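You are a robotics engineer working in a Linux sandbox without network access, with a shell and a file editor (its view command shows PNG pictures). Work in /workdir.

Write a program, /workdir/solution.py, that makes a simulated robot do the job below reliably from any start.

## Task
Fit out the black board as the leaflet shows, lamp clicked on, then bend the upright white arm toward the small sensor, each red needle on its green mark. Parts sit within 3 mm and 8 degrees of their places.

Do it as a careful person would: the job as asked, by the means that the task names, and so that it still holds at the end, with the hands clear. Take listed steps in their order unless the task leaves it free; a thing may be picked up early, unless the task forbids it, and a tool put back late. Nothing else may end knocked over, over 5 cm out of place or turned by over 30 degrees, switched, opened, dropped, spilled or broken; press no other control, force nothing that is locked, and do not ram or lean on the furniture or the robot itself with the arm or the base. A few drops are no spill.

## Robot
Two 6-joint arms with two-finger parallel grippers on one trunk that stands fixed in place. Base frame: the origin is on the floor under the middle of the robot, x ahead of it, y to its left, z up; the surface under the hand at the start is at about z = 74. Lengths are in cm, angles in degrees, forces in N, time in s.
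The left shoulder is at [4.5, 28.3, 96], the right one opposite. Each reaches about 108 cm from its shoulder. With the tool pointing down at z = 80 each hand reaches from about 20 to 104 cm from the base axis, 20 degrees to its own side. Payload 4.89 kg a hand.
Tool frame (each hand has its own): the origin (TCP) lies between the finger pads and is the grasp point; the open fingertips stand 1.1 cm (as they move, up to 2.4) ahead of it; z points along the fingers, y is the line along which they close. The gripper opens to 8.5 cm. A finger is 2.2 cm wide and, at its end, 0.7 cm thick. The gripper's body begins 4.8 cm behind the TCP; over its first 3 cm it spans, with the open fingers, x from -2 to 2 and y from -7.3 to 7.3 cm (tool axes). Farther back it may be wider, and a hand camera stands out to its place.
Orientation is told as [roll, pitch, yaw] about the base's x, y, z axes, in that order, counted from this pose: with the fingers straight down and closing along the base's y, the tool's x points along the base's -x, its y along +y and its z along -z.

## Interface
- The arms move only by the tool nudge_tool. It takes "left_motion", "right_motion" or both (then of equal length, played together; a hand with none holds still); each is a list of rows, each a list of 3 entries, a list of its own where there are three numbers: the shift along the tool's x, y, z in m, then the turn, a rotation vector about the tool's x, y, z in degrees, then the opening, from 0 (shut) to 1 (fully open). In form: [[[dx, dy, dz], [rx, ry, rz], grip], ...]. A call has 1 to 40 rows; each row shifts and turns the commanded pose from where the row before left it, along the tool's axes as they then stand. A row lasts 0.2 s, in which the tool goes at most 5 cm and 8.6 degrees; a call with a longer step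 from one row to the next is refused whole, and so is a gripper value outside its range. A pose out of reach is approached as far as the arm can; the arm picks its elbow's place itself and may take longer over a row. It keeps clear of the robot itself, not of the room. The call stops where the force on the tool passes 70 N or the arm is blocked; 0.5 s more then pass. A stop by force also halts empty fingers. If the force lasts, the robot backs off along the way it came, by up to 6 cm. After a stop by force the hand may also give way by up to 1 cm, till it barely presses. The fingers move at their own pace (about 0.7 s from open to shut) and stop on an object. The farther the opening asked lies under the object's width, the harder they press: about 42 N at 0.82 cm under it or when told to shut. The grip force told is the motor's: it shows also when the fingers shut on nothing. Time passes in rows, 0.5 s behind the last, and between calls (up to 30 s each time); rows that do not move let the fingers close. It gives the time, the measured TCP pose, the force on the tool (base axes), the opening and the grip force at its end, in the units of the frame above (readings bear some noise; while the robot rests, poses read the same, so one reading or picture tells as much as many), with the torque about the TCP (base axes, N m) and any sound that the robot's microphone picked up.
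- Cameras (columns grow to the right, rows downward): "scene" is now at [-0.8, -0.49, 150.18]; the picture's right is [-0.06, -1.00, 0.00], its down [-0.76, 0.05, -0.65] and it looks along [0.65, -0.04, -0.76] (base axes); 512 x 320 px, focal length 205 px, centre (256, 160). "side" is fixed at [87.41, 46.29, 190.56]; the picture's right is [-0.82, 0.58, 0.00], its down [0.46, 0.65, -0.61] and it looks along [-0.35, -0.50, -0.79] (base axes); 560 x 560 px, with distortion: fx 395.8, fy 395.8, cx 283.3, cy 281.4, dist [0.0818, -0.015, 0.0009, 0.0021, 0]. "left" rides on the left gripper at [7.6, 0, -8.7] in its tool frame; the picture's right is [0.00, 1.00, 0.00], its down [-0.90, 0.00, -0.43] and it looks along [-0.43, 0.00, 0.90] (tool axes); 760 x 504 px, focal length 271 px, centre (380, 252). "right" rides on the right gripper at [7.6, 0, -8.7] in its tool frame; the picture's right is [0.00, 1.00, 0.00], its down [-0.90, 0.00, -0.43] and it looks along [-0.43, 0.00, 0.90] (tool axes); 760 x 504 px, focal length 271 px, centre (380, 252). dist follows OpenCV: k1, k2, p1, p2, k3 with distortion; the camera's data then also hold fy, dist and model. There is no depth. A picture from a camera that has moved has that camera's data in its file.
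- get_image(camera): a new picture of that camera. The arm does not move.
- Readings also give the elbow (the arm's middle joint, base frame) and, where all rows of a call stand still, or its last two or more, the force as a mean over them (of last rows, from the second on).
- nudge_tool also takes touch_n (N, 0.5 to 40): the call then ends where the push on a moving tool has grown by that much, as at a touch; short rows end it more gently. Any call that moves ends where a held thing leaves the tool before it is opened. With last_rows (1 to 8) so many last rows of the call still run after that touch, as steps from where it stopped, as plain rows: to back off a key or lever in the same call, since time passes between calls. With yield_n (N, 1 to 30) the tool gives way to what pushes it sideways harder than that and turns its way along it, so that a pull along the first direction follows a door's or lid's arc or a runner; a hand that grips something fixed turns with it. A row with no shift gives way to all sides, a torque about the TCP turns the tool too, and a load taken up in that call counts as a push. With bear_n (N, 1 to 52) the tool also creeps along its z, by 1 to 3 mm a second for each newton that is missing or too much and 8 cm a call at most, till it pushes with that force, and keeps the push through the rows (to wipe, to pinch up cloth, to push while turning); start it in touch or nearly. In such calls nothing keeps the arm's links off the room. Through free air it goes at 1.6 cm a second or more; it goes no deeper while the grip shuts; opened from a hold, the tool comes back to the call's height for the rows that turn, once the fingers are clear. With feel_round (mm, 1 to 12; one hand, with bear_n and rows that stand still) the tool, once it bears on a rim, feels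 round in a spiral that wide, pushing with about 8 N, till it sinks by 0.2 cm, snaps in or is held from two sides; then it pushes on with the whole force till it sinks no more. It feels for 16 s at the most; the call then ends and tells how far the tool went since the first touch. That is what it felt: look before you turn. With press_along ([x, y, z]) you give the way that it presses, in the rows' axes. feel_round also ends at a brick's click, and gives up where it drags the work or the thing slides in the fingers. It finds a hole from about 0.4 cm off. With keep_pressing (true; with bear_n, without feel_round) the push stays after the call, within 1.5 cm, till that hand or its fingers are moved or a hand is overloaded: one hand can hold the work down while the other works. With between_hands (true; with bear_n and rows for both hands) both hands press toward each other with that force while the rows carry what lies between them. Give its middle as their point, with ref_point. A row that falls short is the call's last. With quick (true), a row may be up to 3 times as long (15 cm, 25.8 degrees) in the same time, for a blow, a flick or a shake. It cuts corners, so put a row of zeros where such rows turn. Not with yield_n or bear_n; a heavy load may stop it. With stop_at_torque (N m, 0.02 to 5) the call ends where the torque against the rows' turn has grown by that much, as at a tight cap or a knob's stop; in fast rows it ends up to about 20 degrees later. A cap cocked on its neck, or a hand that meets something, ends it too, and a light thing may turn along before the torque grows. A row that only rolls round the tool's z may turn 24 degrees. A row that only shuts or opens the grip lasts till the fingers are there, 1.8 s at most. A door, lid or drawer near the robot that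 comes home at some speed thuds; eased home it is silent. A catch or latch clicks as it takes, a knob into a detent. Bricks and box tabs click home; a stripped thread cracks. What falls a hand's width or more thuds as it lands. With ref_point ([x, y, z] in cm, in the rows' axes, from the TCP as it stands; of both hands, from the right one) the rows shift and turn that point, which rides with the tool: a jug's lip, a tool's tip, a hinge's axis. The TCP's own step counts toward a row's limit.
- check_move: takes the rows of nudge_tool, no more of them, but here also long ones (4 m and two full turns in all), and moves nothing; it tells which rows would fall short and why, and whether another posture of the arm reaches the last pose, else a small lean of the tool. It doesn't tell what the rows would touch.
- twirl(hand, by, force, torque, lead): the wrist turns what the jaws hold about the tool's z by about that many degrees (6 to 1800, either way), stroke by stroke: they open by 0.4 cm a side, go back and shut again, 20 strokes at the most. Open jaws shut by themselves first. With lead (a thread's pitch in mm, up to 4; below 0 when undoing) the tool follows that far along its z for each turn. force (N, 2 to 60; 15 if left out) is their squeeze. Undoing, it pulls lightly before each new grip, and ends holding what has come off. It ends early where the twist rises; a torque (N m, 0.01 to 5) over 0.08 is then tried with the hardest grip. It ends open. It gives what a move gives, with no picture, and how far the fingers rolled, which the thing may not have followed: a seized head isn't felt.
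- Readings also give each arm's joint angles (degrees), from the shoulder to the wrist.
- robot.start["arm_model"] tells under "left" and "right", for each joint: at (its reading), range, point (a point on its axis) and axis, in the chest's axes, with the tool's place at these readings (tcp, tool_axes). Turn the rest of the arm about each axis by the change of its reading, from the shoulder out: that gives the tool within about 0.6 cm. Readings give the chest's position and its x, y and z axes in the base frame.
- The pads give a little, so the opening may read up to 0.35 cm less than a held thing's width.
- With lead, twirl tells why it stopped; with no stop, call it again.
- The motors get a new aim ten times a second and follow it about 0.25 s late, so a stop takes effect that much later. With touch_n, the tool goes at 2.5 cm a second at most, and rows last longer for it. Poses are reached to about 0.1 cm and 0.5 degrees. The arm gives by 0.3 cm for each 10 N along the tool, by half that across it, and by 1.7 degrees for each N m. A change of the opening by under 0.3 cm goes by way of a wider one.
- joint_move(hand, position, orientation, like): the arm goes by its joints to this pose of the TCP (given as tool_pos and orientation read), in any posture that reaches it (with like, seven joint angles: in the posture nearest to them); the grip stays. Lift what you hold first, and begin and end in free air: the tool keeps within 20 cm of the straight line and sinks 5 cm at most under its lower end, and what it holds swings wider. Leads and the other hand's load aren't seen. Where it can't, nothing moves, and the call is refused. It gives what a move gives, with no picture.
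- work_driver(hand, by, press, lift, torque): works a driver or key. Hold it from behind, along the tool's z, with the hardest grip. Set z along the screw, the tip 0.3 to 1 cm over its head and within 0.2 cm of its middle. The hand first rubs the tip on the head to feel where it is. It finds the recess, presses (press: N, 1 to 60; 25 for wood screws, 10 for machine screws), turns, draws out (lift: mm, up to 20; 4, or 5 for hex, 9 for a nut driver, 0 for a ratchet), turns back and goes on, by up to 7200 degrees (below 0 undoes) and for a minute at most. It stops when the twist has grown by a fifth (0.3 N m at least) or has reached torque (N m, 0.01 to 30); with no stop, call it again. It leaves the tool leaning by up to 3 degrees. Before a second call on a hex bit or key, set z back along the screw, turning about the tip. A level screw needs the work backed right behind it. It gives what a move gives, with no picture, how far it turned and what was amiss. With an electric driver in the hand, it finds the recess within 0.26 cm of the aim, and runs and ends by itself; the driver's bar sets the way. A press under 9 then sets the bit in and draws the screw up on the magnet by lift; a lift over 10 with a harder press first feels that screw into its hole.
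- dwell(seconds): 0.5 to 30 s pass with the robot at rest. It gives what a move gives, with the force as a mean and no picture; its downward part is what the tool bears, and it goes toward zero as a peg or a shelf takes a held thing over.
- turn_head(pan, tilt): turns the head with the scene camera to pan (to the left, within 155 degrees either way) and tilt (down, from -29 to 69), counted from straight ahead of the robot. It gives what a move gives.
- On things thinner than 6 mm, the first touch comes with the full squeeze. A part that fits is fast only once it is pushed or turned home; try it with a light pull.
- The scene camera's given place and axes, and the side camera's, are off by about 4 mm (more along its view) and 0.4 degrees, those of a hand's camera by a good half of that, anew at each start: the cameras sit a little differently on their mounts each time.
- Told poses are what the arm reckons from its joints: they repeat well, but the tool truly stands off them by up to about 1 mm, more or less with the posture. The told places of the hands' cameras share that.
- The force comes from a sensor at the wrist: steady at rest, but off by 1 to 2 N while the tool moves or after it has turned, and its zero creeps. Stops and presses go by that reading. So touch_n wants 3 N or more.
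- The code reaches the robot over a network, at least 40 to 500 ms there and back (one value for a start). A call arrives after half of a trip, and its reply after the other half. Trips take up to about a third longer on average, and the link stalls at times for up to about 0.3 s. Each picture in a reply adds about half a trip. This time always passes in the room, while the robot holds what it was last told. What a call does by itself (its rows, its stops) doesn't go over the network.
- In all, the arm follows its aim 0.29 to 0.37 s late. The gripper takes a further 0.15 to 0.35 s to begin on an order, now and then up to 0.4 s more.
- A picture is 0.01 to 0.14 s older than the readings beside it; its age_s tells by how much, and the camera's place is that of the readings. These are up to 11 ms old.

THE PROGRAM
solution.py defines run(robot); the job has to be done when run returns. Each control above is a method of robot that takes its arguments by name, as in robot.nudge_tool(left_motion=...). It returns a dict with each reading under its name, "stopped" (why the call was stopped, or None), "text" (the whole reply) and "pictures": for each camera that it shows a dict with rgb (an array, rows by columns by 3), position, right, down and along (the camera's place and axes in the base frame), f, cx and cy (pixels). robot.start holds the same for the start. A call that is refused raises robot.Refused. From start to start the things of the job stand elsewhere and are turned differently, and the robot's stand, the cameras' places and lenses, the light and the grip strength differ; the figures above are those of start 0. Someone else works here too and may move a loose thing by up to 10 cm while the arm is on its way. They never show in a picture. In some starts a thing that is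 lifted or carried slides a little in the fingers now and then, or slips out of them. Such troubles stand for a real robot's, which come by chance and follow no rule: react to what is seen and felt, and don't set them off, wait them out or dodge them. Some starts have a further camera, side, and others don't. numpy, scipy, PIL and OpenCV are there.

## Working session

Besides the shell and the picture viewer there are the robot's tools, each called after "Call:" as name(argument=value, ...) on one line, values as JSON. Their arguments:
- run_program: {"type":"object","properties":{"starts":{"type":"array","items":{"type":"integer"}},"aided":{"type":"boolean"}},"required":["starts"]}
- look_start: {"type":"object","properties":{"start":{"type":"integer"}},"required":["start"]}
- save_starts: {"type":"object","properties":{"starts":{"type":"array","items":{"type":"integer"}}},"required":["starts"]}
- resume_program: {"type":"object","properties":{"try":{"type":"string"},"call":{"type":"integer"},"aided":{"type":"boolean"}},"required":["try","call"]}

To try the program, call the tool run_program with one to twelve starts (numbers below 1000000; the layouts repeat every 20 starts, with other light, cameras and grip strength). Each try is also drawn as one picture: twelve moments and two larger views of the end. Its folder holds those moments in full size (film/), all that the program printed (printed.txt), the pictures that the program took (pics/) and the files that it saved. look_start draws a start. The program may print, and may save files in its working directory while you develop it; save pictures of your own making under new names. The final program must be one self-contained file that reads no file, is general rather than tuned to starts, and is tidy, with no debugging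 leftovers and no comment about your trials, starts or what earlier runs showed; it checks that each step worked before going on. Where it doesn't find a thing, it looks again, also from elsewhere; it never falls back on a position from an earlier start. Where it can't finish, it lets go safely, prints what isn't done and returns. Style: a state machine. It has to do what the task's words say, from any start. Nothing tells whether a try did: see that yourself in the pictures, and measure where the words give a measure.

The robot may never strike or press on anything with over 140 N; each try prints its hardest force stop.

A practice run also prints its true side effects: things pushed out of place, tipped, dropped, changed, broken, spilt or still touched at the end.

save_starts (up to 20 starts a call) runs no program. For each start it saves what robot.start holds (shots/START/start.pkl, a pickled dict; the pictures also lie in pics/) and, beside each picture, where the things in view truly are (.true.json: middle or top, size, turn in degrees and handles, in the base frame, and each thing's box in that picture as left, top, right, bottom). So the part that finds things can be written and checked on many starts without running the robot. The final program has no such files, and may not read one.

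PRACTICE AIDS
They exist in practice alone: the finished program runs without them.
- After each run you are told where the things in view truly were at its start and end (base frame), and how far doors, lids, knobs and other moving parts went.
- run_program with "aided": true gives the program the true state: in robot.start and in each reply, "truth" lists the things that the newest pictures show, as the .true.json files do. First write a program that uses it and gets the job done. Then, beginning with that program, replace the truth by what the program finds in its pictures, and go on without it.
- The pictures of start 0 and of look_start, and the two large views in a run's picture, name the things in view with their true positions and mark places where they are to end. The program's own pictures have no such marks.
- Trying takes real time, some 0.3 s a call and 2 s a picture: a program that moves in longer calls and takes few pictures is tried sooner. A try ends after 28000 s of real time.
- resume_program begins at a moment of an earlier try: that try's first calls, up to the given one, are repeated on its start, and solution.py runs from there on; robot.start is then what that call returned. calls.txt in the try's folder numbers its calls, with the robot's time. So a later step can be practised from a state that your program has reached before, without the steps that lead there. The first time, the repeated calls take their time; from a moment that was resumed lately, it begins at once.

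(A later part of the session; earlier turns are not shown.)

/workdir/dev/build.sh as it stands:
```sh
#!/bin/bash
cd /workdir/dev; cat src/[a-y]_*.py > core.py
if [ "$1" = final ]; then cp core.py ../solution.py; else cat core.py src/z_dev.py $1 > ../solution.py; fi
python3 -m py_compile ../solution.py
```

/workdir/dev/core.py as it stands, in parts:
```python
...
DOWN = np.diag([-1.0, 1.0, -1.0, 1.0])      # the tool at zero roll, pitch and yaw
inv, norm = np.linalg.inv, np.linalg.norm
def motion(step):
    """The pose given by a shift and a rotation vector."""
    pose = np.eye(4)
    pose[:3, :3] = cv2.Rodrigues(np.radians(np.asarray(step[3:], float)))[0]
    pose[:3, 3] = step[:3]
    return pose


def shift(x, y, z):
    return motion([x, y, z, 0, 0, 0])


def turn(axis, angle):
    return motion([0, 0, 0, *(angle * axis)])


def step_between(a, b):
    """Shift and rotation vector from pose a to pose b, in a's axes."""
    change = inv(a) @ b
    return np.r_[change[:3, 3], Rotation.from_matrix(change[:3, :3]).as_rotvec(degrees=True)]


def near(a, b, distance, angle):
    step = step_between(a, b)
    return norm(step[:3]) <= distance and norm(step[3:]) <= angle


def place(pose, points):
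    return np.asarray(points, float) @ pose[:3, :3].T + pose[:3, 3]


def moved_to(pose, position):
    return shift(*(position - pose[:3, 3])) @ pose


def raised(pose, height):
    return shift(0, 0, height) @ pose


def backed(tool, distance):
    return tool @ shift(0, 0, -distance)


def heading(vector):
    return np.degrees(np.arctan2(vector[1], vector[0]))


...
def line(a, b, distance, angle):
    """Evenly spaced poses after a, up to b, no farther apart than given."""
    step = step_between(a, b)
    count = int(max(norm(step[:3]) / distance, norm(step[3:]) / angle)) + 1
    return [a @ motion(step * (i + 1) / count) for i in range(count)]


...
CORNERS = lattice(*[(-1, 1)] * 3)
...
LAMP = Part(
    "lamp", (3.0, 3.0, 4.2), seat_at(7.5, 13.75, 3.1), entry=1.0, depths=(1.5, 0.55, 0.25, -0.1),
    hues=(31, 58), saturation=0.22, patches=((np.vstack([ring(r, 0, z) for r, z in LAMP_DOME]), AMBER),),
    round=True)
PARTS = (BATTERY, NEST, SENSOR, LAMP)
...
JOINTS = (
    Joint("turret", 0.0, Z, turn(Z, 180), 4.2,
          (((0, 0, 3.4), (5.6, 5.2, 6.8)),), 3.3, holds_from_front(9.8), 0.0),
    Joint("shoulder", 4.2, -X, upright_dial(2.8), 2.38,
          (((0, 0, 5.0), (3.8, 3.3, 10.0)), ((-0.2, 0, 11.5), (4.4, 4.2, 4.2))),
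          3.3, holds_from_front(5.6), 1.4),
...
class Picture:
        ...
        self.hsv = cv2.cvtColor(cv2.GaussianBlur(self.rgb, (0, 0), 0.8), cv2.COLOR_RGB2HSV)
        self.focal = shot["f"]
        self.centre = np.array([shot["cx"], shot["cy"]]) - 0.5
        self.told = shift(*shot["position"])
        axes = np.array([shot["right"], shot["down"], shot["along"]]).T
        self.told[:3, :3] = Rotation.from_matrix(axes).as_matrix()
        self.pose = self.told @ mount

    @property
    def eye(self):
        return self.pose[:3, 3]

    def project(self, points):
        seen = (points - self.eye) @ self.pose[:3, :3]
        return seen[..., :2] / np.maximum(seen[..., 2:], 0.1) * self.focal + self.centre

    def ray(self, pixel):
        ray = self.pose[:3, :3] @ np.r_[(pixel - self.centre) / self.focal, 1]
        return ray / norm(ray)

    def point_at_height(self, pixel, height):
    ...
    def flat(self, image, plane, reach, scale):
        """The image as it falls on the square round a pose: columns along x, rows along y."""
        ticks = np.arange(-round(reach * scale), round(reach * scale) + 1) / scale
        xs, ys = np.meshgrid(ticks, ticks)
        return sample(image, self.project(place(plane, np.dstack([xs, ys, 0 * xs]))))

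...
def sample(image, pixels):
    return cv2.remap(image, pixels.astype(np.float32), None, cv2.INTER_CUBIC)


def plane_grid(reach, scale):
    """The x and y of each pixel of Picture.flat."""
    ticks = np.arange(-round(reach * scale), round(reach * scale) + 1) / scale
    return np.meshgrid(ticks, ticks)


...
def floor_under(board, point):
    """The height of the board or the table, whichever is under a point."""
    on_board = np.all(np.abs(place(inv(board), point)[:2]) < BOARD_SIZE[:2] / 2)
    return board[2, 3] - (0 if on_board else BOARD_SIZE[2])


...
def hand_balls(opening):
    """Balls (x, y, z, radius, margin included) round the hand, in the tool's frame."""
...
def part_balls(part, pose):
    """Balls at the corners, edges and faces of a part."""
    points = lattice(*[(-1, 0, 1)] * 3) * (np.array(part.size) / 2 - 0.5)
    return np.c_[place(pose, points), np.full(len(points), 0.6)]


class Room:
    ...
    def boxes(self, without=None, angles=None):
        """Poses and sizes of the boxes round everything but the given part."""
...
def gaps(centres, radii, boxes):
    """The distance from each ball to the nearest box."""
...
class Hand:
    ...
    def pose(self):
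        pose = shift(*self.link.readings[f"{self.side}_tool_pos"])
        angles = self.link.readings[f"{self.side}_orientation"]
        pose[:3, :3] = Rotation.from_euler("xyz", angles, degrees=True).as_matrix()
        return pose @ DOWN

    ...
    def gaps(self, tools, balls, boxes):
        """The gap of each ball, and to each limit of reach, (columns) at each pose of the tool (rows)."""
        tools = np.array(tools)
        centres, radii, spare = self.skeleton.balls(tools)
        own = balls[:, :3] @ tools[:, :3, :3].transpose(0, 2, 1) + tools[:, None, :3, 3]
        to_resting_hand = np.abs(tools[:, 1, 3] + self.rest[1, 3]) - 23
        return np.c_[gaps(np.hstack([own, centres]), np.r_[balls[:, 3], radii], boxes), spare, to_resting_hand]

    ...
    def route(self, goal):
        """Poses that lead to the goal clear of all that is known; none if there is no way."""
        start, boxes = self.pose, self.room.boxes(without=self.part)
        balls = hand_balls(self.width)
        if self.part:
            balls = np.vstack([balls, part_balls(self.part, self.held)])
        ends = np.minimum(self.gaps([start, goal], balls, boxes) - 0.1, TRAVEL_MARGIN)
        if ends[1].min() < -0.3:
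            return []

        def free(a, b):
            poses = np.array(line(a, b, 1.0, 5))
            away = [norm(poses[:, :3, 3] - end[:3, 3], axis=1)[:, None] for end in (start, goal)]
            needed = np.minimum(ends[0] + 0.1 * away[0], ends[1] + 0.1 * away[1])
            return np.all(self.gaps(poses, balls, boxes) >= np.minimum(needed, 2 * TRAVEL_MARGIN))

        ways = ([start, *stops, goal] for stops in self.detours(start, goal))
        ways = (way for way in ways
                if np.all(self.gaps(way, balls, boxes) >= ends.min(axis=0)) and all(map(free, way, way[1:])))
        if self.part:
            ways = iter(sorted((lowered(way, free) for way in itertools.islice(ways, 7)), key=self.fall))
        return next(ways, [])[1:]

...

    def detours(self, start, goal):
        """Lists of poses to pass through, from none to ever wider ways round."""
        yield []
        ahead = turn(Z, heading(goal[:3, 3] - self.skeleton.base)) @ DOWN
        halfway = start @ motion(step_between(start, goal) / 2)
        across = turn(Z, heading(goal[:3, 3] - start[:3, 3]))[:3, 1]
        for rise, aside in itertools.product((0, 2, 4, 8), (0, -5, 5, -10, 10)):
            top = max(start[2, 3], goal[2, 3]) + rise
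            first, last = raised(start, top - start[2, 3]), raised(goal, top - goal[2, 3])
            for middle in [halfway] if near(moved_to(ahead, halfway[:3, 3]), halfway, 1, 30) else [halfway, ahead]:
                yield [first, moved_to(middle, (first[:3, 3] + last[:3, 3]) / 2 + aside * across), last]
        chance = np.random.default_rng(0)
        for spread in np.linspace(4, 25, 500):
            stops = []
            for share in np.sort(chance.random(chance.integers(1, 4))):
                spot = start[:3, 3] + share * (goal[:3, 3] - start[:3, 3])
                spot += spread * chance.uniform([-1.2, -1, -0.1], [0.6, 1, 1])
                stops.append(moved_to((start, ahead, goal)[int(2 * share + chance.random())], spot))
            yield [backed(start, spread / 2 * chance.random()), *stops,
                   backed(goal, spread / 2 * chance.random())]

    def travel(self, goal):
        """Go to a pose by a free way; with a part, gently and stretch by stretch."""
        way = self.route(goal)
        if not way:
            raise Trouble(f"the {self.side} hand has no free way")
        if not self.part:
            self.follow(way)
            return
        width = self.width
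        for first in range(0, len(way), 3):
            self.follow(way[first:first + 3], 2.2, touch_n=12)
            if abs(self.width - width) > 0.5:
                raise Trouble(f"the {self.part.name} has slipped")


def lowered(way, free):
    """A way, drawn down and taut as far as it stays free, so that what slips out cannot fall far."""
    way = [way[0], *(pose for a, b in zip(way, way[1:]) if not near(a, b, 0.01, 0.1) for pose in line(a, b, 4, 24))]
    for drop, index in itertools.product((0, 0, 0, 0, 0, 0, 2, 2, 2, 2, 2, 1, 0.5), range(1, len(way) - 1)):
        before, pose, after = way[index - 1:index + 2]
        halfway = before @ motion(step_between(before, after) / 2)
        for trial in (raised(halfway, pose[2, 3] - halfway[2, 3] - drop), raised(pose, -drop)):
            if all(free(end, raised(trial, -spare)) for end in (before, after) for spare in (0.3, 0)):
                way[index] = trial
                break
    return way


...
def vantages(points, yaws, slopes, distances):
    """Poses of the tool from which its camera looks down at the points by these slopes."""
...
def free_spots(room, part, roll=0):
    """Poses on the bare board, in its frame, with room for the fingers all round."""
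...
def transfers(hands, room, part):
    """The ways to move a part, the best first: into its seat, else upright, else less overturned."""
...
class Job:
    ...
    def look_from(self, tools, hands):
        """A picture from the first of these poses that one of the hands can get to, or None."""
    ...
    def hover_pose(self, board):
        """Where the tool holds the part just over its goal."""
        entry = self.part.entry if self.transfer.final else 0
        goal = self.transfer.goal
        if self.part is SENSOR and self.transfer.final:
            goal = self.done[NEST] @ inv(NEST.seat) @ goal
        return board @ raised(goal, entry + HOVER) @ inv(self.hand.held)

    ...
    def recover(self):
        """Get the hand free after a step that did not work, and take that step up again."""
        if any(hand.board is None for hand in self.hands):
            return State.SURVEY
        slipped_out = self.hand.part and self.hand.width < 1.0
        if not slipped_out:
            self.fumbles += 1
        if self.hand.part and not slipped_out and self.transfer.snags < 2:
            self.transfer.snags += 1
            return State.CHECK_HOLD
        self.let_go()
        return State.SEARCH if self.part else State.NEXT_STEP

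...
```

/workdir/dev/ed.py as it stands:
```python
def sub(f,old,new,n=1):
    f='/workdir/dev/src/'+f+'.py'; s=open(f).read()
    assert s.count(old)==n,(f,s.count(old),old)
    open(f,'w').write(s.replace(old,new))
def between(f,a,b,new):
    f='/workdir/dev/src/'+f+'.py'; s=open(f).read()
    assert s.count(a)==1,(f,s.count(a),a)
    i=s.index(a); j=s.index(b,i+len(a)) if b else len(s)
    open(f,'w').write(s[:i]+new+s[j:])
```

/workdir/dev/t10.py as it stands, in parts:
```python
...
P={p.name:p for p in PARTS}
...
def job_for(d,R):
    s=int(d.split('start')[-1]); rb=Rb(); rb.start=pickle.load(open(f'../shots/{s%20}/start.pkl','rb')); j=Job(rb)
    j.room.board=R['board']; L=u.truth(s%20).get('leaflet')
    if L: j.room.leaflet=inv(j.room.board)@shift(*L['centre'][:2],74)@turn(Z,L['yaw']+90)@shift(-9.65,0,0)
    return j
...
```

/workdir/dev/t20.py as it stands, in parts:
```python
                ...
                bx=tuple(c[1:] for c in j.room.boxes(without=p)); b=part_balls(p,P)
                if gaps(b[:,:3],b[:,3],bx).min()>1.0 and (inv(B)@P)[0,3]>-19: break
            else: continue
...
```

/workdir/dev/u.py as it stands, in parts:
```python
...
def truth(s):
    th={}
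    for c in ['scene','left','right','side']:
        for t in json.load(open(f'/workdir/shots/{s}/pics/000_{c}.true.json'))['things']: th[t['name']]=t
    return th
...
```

```bash
cd /workdir/dev; cat /tmp/a.txt; cat > t21.py <<'E'
from t10 import *
def setpose(j,h,T,w):
    j.link.readings[h.side+'_tool_pos']=T[:3,3]; j.link.readings[h.side+'_orientation']=Rotation.from_matrix((T@DOWN)[:3,:3]).as_euler('xyz',degrees=True); j.link.readings[h.side+'_width']=w
for s,x,y in ((17,9.6,-23.4),(17,11.1,-26.7),(7,3.3,-21.5),(17,9.1,-24.8)):
    T=u.truth(s); c=T['teaching arm elbow']['centre']; B=shift(c[0]-5.5,c[1]+10.5,75.5)
    j=job_for('start%d'%s,dict(board=B)); j.room.parts={p:B@p.seat for p in PARTS}; p=LAMP; P=j.room.parts[p]=B@shift(x,y,0.6)
    for r in itertools.islice(transfers(j.hands,j.room,p),6):
        h=r.hand; h.board=B; j.hand=h;j.part=p;j.transfer=r; h.part=p; h.held=inv(r.grasp)
        setpose(j,h,raised(P@r.grasp,2.2),r.width); g=raised(j.hover_pose(B),.7); t=time.time(); w=h.route(g)
        balls=np.vstack([hand_balls(h.width), part_balls(p,h.held)]); G=h.gaps([h.pose,g],balls,j.room.boxes(without=p))
        print(s,B[:2,3],h.side,r.final,'from',h.pose[:3,3],j.link.readings[h.side+'_orientation'],'to',g[:3,3],heading(-g[:3,0]).round(),len(w),G.min(1),G.argmin(1)-len(balls),'%.1f'%(time.time()-t)); h.part=None
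E
python3 t21.py
```

```text
7 lamp [  3.3 -21.5] -16  no carry ('right', False) 2s
17 lamp [  9.1 -24.8] -143  no carry ('right', False) 3s
17 [58.5  6.7] right False from [ 68.1  -16.7   79.19] [0. 0. 0.] to [54.5   9.7  79.89] -0.0 0 [2.1  0.65] [-27  12] 2.1
17 [58.5  6.7] right False from [ 68.1  -16.7   79.19] [ 0.  0. 20.] to [54.5   9.7  79.89] 20.0 0 [2.1  0.65] [-27  12] 2.1
17 [58.5  6.7] right False from [ 68.1  -16.7   79.19] [  0.   0. -20.] to [54.5   9.7  79.89] -20.0 0 [2.1  0.65] [-27  12] 2.1
17 [58.5  6.7] right False from [ 68.1  -16.7   79.19] [ 0.  0. 40.] to [54.5   9.7  79.89] -5.0 0 [2.1  0.65] [-27  12] 2.1
17 [58.5  6.7] right False from [ 68.1  -16.7   79.19] [  0.   0. -40.] to [54.5   9.7  79.89] 5.0 0 [2.1  0.65] [-27  12] 2.0
17 [58.5  6.7] right False from [ 68.1  -16.7   79.19] [ 0.  0. 60.] to [54.5   9.7  79.89] 15.0 0 [2.1  0.65] [-27  12] 1.9
17 [58.5  6.7] right False from [ 69.6  -20.    79.19] [0. 0. 0.] to [54.5   9.7  79.89] -0.0 0 [2.1  0.65] [-27  12] 2.2
17 [58.5  6.7] right False from [ 69.6  -20.    79.19] [ 0.  0. 20.] to [54.5   9.7  79.89] 20.0 0 [2.1  0.65] [-27  12] 2.2
17 [58.5  6.7] right False from [ 69.6  -20.    79.19] [  0.   0. -20.] to [54.5   9.7  79.89] -20.0 0 [2.1  0.65] [-27  12] 2.2
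17 [58.5  6.7] right False from [ 69.6  -20.    79.19] [ 0.  0. 40.] to [54.5   9.7  79.89] -5.0 0 [2.1  0.65] [-27  12] 2.1
17 [58.5  6.7] right False from [ 69.6  -20.    79.19] [  0.   0. -40.] to [54.5   9.7  79.89] 5.0 0 [2.1  0.65] [-27  12] 2.2
17 [58.5  6.7] right False from [ 69.6  -20.    79.19] [ 0.  0. 60.] to [54.5   9.7  79.89] 15.0 0 [2.1  0.65] [-27  12] 2.2
7 [58.5  6.7] right False from [ 61.8  -14.8   79.19] [ 0.  0. 20.] to [54.5   9.7  79.89] 20.0 14 [1.01 0.64] [-29  12] 2.1
7 [58.5  6.7] right False from [ 61.8  -14.8   79.19] [  0.   0. -20.] to [54.5   9.7  79.89] -20.0 15 [0.81 0.64] [-29  12] 2.1
7 [58.5  6.7] right False from [ 61.8  -14.8   79.19] [ 0.  0. 40.] to [54.5   9.7  79.89] -5.0 15 [2.1  0.64] [-27  12] 2.2
7 [58.5  6.7] right False from [ 61.8  -14.8   79.19] [  0.   0. -40.] to [54.5   9.7  79.89] 5.0 14 [1.72 0.64] [-29  12] 2.1
7 [58.5  6.7] right False from [ 61.8  -14.8   79.19] [ 0.  0. 60.] to [54.5   9.7  79.89] 15.0 14 [2.1  0.64] [-27  12] 2.1
7 [58.5  6.7] right False from [ 61.8  -14.8   79.19] [  0.   0. -60.] to [54.5   9.7  79.89] -15.0 15 [1.08 0.64] [-61  12] 1.7
17 [58.5  6.7] right False from [ 67.6  -18.1   79.19] [0. 0. 0.] to [54.5   9.7  79.89] -0.0 0 [2.1  0.65] [-27  12] 1.7
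17 [58.5  6.7] right False from [ 67.6  -18.1   79.19] [ 0.  0. 20.] to [54.5   9.7  79.89] 20.0 0 [2.1  0.65] [-27  12] 1.7
17 [58.5  6.7] right False from [ 67.6  -18.1   79.19] [  0.   0. -20.] to [54.5   9.7  79.89] -20.0 0 [2.1  0.65] [-27  12] 1.7
17 [58.5  6.7] right False from [ 67.6  -18.1   79.19] [ 0.  0. 40.] to [54.5   9.7  79.89] -5.0 0 [2.1  0.65] [-27  12] 1.8
17 [58.5  6.7] right False from [ 67.6  -18.1   79.19] [  0.   0. -40.] to [54.5   9.7  79.89] 5.0 0 [2.1  0.65] [-27  12] 1.8
17 [58.5  6.7] right False from [ 67.6  -18.1   79.19] [ 0.  0. 60.] to [54.5   9.7  79.89] 15.0 0 [2.1  0.65] [-27  12] 1.8
```

```bash
cd /workdir/dev; cp -r src src_run017; python3 - <<'E'
from ed import *
sub('c_robot','''        ways = ([start, *stops, goal] for stops in self.detours(start, goal))
        ways = (way for way in ways
                if np.all(self.gaps(way, balls, boxes) >= ends.min(axis=0)) and all(map(free, way, way[1:])))
''','''        ways = (way for way in self.plain_ways(start, goal) if all(map(free, way, way[1:])))
        stops = (stop for stop in self.scattered(start, goal) if free(stop, stop))
        ways = itertools.chain(ways, winding_ways(start, goal, stops, free))
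''')
between('c_robot','    def detours(self, start, goal):','    def travel(self, goal):','''    def easy_pose(self, position):
        """The tool at a position, pointing down, with the wrist not wound."""
        return shift(*position) @ turn(Z, heading(position - self.skeleton.base)) @ DOWN

    def plain_ways(self, start, goal):
        """The straight way, then ever higher and wider bows."""
        yield [start, goal]
        halfway = start @ motion(step_between(start, goal) / 2)
        easy = moved_to(self.easy_pose(goal[:3, 3]), halfway[:3, 3])
        across = turn(Z, heading(goal[:3, 3] - start[:3, 3]))[:3, 1]
        for rise, aside in itertools.product((0, 2, 4, 8), (0, -5, 5, -10, 10)):
            top = max(start[2, 3], goal[2, 3]) + rise
            first, last = raised(start, top - start[2, 3]), raised(goal, top - goal[2, 3])
            spot = (first[:3, 3] + last[:3, 3]) / 2 + aside * across
            for middle in [halfway] if near(easy, halfway, 1, 30) else [halfway, easy]:
                yield [start, first, moved_to(middle, spot), last, goal]

    def scattered(self, start, goal):
        """Poses strewn ever more widely round the straight way."""
        chance = np.random.default_rng(0)
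        for spread in np.linspace(4, 25, 150):
            for end in (start, goal):
                yield backed(end, spread / 2 * chance.random())
            for share in chance.random(3):
                spot = start[:3, 3] + share * (goal[:3, 3] - start[:3, 3])
                spot += spread * chance.uniform([-1.2, -1, -0.1], [0.6, 1, 1])
                yield moved_to((start, self.easy_pose(spot), goal)[int(2 * share + chance.random())], spot)

''')
sub('c_robot','''def lowered(way, free):''','''def winding_ways(start, goal, stops, free):
    """Free ways from stop to stop, grown from both ends until they meet."""
    trees = [[[start]], [[goal]]]
    for stop in stops:
        branches = []
        for tree in trees:
            nearest = sorted(tree, key=lambda branch: norm(branch[-1] - stop))[:2]
            branch = next((branch for branch in nearest if free(branch[-1], stop)), None)
            if branch:
                tree.append([*branch, stop])
                branches.append(branch)
        if len(branches) == 2:
            yield shortened([*branches[0], stop, *reversed(branches[1])], free)


def shortened(way, free):
    """A way without the stops that it does not need."""
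    if len(way) < 3:
        return way
    farthest = next((index for index in range(len(way) - 1, 1, -1) if free(way[0], way[index])), 1)
    return [way[0], *shortened(way[farthest:], free)]


def lowered(way, free):''')
E
./build.sh final; python3 t21.py | awk 'NR%3==1'
```

```text
17 [58.5  6.7] right False from [ 68.1  -16.7   79.19] [0. 0. 0.] to [54.5   9.7  79.89] -0.0 12 [2.1  0.65] [-27  12] 4.5
17 [58.5  6.7] right False from [ 68.1  -16.7   79.19] [ 0.  0. 40.] to [54.5   9.7  79.89] -5.0 13 [2.1  0.65] [-27  12] 4.6
17 [58.5  6.7] right False from [ 69.6  -20.    79.19] [0. 0. 0.] to [54.5   9.7  79.89] -0.0 13 [2.1  0.65] [-27  12] 4.6
17 [58.5  6.7] right False from [ 69.6  -20.    79.19] [ 0.  0. 40.] to [54.5   9.7  79.89] -5.0 13 [2.1  0.65] [-27  12] 4.6
7 [58.5  6.7] right False from [ 61.8  -14.8   79.19] [ 0.  0. 20.] to [54.5   9.7  79.89] 20.0 12 [1.01 0.64] [-29  12] 3.1
7 [58.5  6.7] right False from [ 61.8  -14.8   79.19] [  0.   0. -40.] to [54.5   9.7  79.89] 5.0 13 [1.72 0.64] [-29  12] 3.5
17 [58.5  6.7] right False from [ 67.6  -18.1   79.19] [0. 0. 0.] to [54.5   9.7  79.89] -0.0 11 [2.1  0.65] [-27  12] 3.6
17 [58.5  6.7] right False from [ 67.6  -18.1   79.19] [ 0.  0. 40.] to [54.5   9.7  79.89] -5.0 11 [2.1  0.65] [-27  12] 3.5
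```

```bash
cd /workdir/dev; (timeout 570 python3 t20.py 1 1 > /tmp/a.txt 2>&1 &) ; timeout 570 python3 t14.py; sleep 45; cat /tmp/a.txt
```

```text
0 | 9:2.7/4.2 2.1s | 9:3.5/4.0 1.8s | 11:2.9/5.4 1.9s | 16:4.1/6.6 6.3s
1 | 11:3.0/4.2 1.5s | 11:3.1/4.0 2.1s | 5:4.0/5.4 1.4s | 14:4.0/6.4 3.0s
2 | 5:3.5/4.2 1.5s | 7:3.0/4.0 1.3s | 9:3.1/5.4 2.3s | 14:3.7/6.4 2.9s
3 | 7:3.3/4.2 1.5s | 9:2.9/4.5 1.6s | 7:4.0/5.4 1.5s | 9:3.9/4.9 2.0s
4 | 7:3.3/4.2 1.7s | 9:2.8/4.0 2.0s | 7:3.5/5.4 1.4s | 14:3.6/4.9 2.8s
5 | 7:3.6/4.2 1.6s | 7:3.1/4.0 1.8s | 12:2.9/5.4 2.4s | 15:4.1/6.4 4.2s
6 | 10:3.3/4.7 1.7s | 6:3.4/4.0 1.3s | 10:3.1/5.4 1.9s | 9:3.5/4.9 2.2s
7 | 5:3.5/4.2 1.4s | 11:3.2/4.0 1.5s | 11:2.9/5.4 2.2s | 11:4.0/6.7 3.0s
8 | 11:2.9/4.2 2.3s | 6:2.8/4.0 1.6s | 9:3.3/5.4 2.1s | 13:3.6/6.9 2.9s
9 | 10:2.7/4.2 2.1s | 13:2.9/4.0 1.8s | 11:3.4/5.4 1.7s | 12:3.5/4.9 2.4s
10 | 9:3.4/4.7 2.0s | 9:3.3/4.0 1.2s | 11:2.9/5.4 1.8s | 13:4.1/6.4 2.9s
11 | 9:3.7/4.2 1.8s | 9:2.9/4.0 1.6s | 7:3.9/5.4 1.4s | 12:4.1/6.4 3.0s
12 | 12:2.7/4.2 3.2s | 9:3.3/4.0 2.1s | 10:3.0/5.4 2.0s | 14:4.0/6.4 3.0s
13 | 19:5.0/13.6 6.2s | 7:3.2/4.0 1.4s | 10:3.0/5.4 2.0s | 16:3.8/6.9 3.5s
14 | 9:3.4/4.2 2.0s | 7:2.9/4.0 1.7s | 7:3.8/5.4 1.0s | 16:3.9/6.4 3.3s
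15 | 10:2.7/4.2 2.2s | 5:3.2/4.0 1.0s | 5:4.1/5.4 1.0s | 11:3.5/4.9 2.2s
16 | 11:2.6/4.2 2.7s | 9:2.7/4.0 1.7s | 7:3.4/5.4 1.1s | 15:3.4/4.9 4.6s
17 | 9:2.9/4.2 1.8s | 9:2.7/4.0 1.8s | 9:3.1/5.4 2.2s | 11:3.9/6.8 3.2s
18 | 7:3.3/4.2 1.5s | 7:3.2/4.0 1.4s | 9:3.3/5.4 1.5s | 16:4.0/6.4 3.9s
19 | 10:3.2/4.2 1.6s | 5:3.2/4.0 1.4s | 7:4.0/5.4 1.7s | 12:3.8/6.6 4.3s
80 0
```

View /tmp/w.png

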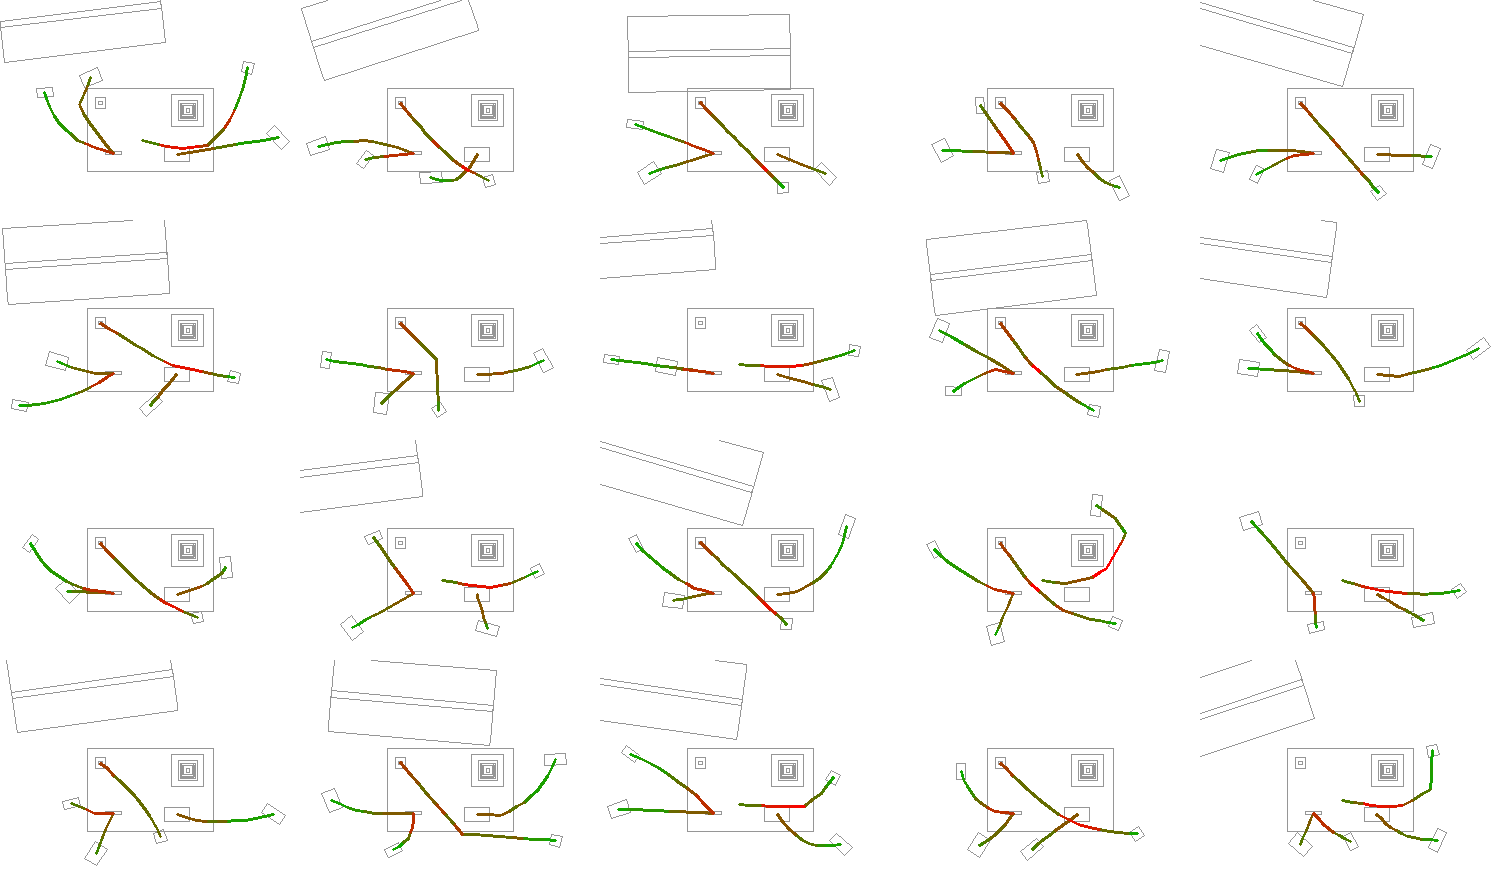

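```bash
cd /workdir/dev; sed -e 's/a=rng.uniform(0,7); d=rng.uniform(4,10); P=.*/P=B@shift(rng.uniform(-19,20),rng.uniform(-42,5) if p in (BATTERY,LAMP) else rng.uniform(-5,42),p.size[2]\/2-1.5)@turn(Z,rng.uniform(0,360))/' -e 's/min()>1.0 and/min()>2.0 and P[0,3]<84 and/' t20.py > t22.py; (timeout 570 python3 t22.py 1 2 > /tmp/a.txt 2>&1 &) ; timeout 570 python3 t20.py 2 2; sleep 5; echo; cat /tmp/a.txt
```

```text
160 0

2 battery [18.9 -5.6] -75 no transfer None 1s
2 nest [18.6 13.9] 106 no transfer None 1s
```

```bash
cd /workdir/dev; grep -n '.\{111,\}' src/[a-d]_*.py; python3 - <<'E'
import ast,re,collections
s=open('core.py').read(); t=ast.parse(s); names=set()
for n in ast.walk(t):
    if isinstance(n,(ast.FunctionDef,ast.ClassDef)): names.add(n.name)
    if isinstance(n,ast.Name) and isinstance(n.ctx,ast.Store): names.add(n.id)
    if isinstance(n,ast.Attribute) and isinstance(n.ctx,ast.Store): names.add(n.attr)
    if isinstance(n,ast.arg): names.add(n.arg)
use=collections.Counter()
for n in ast.walk(t):
    if isinstance(n,ast.Name) and isinstance(n.ctx,ast.Load): use[n.id]+=1
    if isinstance(n,ast.Attribute) and isinstance(n.ctx,ast.Load): use[n.attr]+=1
print([n for n in names if not use[n] and not use[n.upper()]])
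for f in ast.walk(t):
    if isinstance(f,ast.FunctionDef):
        st={n.id for n in ast.walk(f) if isinstance(n,ast.Name) and isinstance(n.ctx,ast.Store)}|{a.arg for a in f.args.args}
        ld={n.id for n in ast.walk(f) if isinstance(n,ast.Name) and isinstance(n.ctx,ast.Load)}
        if st-ld-{'_'}: print(f.name,st-ld-{'_'})
E
```

```text
src/a_model.py:167:    return any(near(pose @ turn(Z, yaw), part.seat, 0.25, 6) for yaw in range(0, 360, 5 if part.round else 180))
src/b_vision.py:351:        sides, ends = cv2.blur(lengthwise, (2 * half_length - 3, 1)), cv2.blur(-lengthwise, (1, 2 * half_width - 3))
src/b_vision.py:356:        colour = np.median([sample(picture.hsv, picture.project(pose[None, None, :3, 3])) for picture in pictures], axis=0)
src/b_vision.py:368:        return shift(x, y, standing if abs(z - standing) < 0.35 else z) @ turn(Z, 0 if part.round else heading(pose[:3, 0]))
src/c_robot.py:206:        return np.c_[gaps(np.hstack([own, centres]), np.r_[balls[:, 3], radii], boxes), spare, to_resting_hand]
src/c_robot.py:309:    way = [way[0], *(pose for a, b in zip(way, way[1:]) if not near(a, b, 0.01, 0.1) for pose in line(a, b, 4, 24))]
src/d_job.py:92:        elsewhere = [goal for goal in free_spots(room, part, 180) if not near(room.board @ goal, source, 10, 30)]
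src/d_job.py:226:                tools = [self.room.board @ shift(*spot) @ turn(Z, yaw) @ turn(Y, pitch) @ DOWN for spot in spots]
src/d_job.py:274:            hands = sorted(self.hands, key=lambda hand: norm(hand.skeleton.base - spot) - 8 * (hand is self.hand))
src/d_job.py:531:            tools = vantages(place(self.room.board @ part.seat, 3 * CORNERS), (0, -45, 45), (55, 45), (22, 27))
src/d_job.py:580:        print("Not done:", ", ".join(step.name for step in PARTS + JOINTS if step not in self.done) or "the last look")
['__init__', 'force', '_']
```

```bash
cd /workdir/dev; cat /tmp/a.txt; python3 - <<'E'
from ed import *
sub('a_model','''    return any(near(pose @ turn(Z, yaw), part.seat, 0.25, 6) for yaw in range(0, 360, 5 if part.round else 180))
''','''    yaws = range(0, 360, 5 if part.round else 180)
    return any(near(pose @ turn(Z, yaw), part.seat, 0.25, 6) for yaw in yaws)
''')
sub('b_vision','''        sides, ends = cv2.blur(lengthwise, (2 * half_length - 3, 1)), cv2.blur(-lengthwise, (1, 2 * half_width - 3))
''','''        sides = cv2.blur(lengthwise, (2 * half_length - 3, 1))
        ends = cv2.blur(-lengthwise, (1, 2 * half_width - 3))
''')
sub('b_vision','''        colour = np.median([sample(picture.hsv, picture.project(pose[None, None, :3, 3])) for picture in pictures], axis=0)
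        if floor_under(board, pose[:3, 3]) == floor and colour[0, 0, 1] < 0.3:
''','''        saturation = np.median([sample(picture.hsv, picture.project(pose[None, None, :3, 3]))[0, 0, 1]
                                for picture in pictures])
        if floor_under(board, pose[:3, 3]) == floor and saturation < 0.3:
''')
sub('b_vision','''        return shift(x, y, standing if abs(z - standing) < 0.35 else z) @ turn(Z, 0 if part.round else heading(pose[:3, 0]))
''','''        yaw = 0 if part.round else heading(pose[:3, 0])
        return shift(x, y, standing if abs(z - standing) < 0.35 else z) @ turn(Z, yaw)
''')
sub('b_vision','''        ticks = np.arange(-round(reach * scale), round(reach * scale) + 1) / scale
        xs, ys = np.meshgrid(ticks, ticks)
        return sample(''','''        xs, ys = plane_grid(reach, scale)
        return sample(''')
sub('c_robot','''        return np.c_[gaps(np.hstack([own, centres]), np.r_[balls[:, 3], radii], boxes), spare, to_resting_hand]
''','''        to_things = gaps(np.hstack([own, centres]), np.r_[balls[:, 3], radii], boxes)
        return np.c_[to_things, spare, to_resting_hand]
''')
sub('c_robot','''    way = [way[0], *(pose for a, b in zip(way, way[1:]) if not near(a, b, 0.01, 0.1) for pose in line(a, b, 4, 24))]
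''','''    legs = [line(a, b, 4, 24) for a, b in zip(way, way[1:]) if not near(a, b, 0.01, 0.1)]
    way = [way[0], *itertools.chain(*legs)]
''')
sub('c_robot','''    @property
    def force(self):
        return np.array(self.link.readings[f"{self.side}_force"])

''','')
sub('d_job','''        elsewhere = [goal for goal in free_spots(room, part, 180) if not near(room.board @ goal, source, 10, 30)]
''','''        elsewhere = [goal for goal in free_spots(room, part, 180)
                     if not near(room.board @ goal, source, 10, 30)]
''')
sub('d_job','''                tools = [self.room.board @ shift(*spot) @ turn(Z, yaw) @ turn(Y, pitch) @ DOWN for spot in spots]
''','''                facing = turn(Z, yaw) @ turn(Y, pitch) @ DOWN
                tools = [self.room.board @ shift(*spot) @ facing for spot in spots]
''')
sub('d_job','''            hands = sorted(self.hands, key=lambda hand: norm(hand.skeleton.base - spot) - 8 * (hand is self.hand))
''','''            hands = sorted(self.hands,
                           key=lambda hand: norm(hand.skeleton.base - spot) - 8 * (hand is self.hand))
''')
sub('d_job','''            tools = vantages(place(self.room.board @ part.seat, 3 * CORNERS), (0, -45, 45), (55, 45), (22, 27))
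            picture = self.look_from(tools, self.hands)
''','''            corners = place(self.room.board @ part.seat, 3 * CORNERS)
            picture = self.look_from(vantages(corners, (0, -45, 45), (55, 45), (22, 27)), self.hands)
''')
sub('d_job','''        print("Not done:", ", ".join(step.name for step in PARTS + JOINTS if step not in self.done) or "the last look")
''','''        left = [step.name for step in PARTS + JOINTS if step not in self.done]
        print("Not done:", ", ".join(left) or "the last look over the work")
''')
sub('d_job','''        slipped_out = self.hand.part and self.hand.width < 1.0
''','''        slipped_out = self.hand.part and self.hand.width < self.transfer.width - 1.0
''')
E
./build.sh final; grep -c '.\{111,\}' core.py; cat x_inject2.py; cat x_inject.py
```

```text
2 battery [18.9 -5.6] -75 no transfer None 1s
2 nest [18.6 13.9] 106 no transfer None 1s
0

# ---- dev: loosen the grip for a moment during a carry
_play=Hand.play; _DROPPED=set(); _RNG=[]
def _pl(self,steps,**o):
    j=_JOB[0]
    if not _RNG: _RNG.append(np.random.default_rng(int(abs(np.asarray(j.link.robot.start['pictures']['scene']['rgb'],float).sum()))%100000))
    g=_RNG[0]
    if j._state=='carry' and self.part and self.part not in _DROPPED and len(steps)>4 and g.random()<0.5:
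        _DROPPED.add(self.part); k=int(g.integers(0,len(steps)-3))
        _log('!! INJECT loosen at',k,len(steps))
        steps=list(steps); steps[k:k+1]=[steps[k]/3]*3
        rows=[[(s[:3]/100).tolist(),s[3:].tolist(),0.0 if i!=k else min(1,(self.width+0.5)/8.5)] for i,s in enumerate(steps)]
        return self.link.call('nudge_tool',**{self.side+'_motion':rows},**o)['stopped']
    return _play(self,steps,**o)
Hand.play=_pl

# ---- dev: deliberate drops
_play=Hand.play; _DROPPED=set(); _RNG=[]
_NASTY=False
def _pl(self,steps,**o):
    j=_JOB[0]
    if not _RNG: _RNG.append(np.random.default_rng(int(abs(np.asarray(j.link.robot.start['pictures']['scene']['rgb'],float).sum()))%100000))
    g=_RNG[0]
    if j._state=='carry' and self.part and self.part not in _DROPPED and len(steps)>2:
        _DROPPED.add(self.part); k=int(g.integers(1,len(steps)))
        _log('!! INJECT drop at',k,len(steps))
        rows=[[(s[:3]/100).tolist(),s[3:].tolist(),0.0 if i<k-2 else min(1,(self.width+1.2)/8.5)] for i,s in enumerate(list(steps)[:min(k+4,38)]+[np.zeros(6)]*2)]
        self.link.call('nudge_tool',**{self.side+'_motion':rows})
        self.link.call('nudge_tool',**{self.side+'_motion':[[[0,0,-0.01],[0,0,0],rows[-1][2]]]*3})
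        self.grip(0)
        return 'held thing left the tool'
    return _play(self,steps,**o)
Hand.play=_pl
```

```bash
cd /workdir/dev; ./build.sh; cat /tmp/a.txt
```

```text
2 battery [18.9 -5.6] -75 no transfer None 1s
2 nest [18.6 13.9] 106 no transfer None 1s
```

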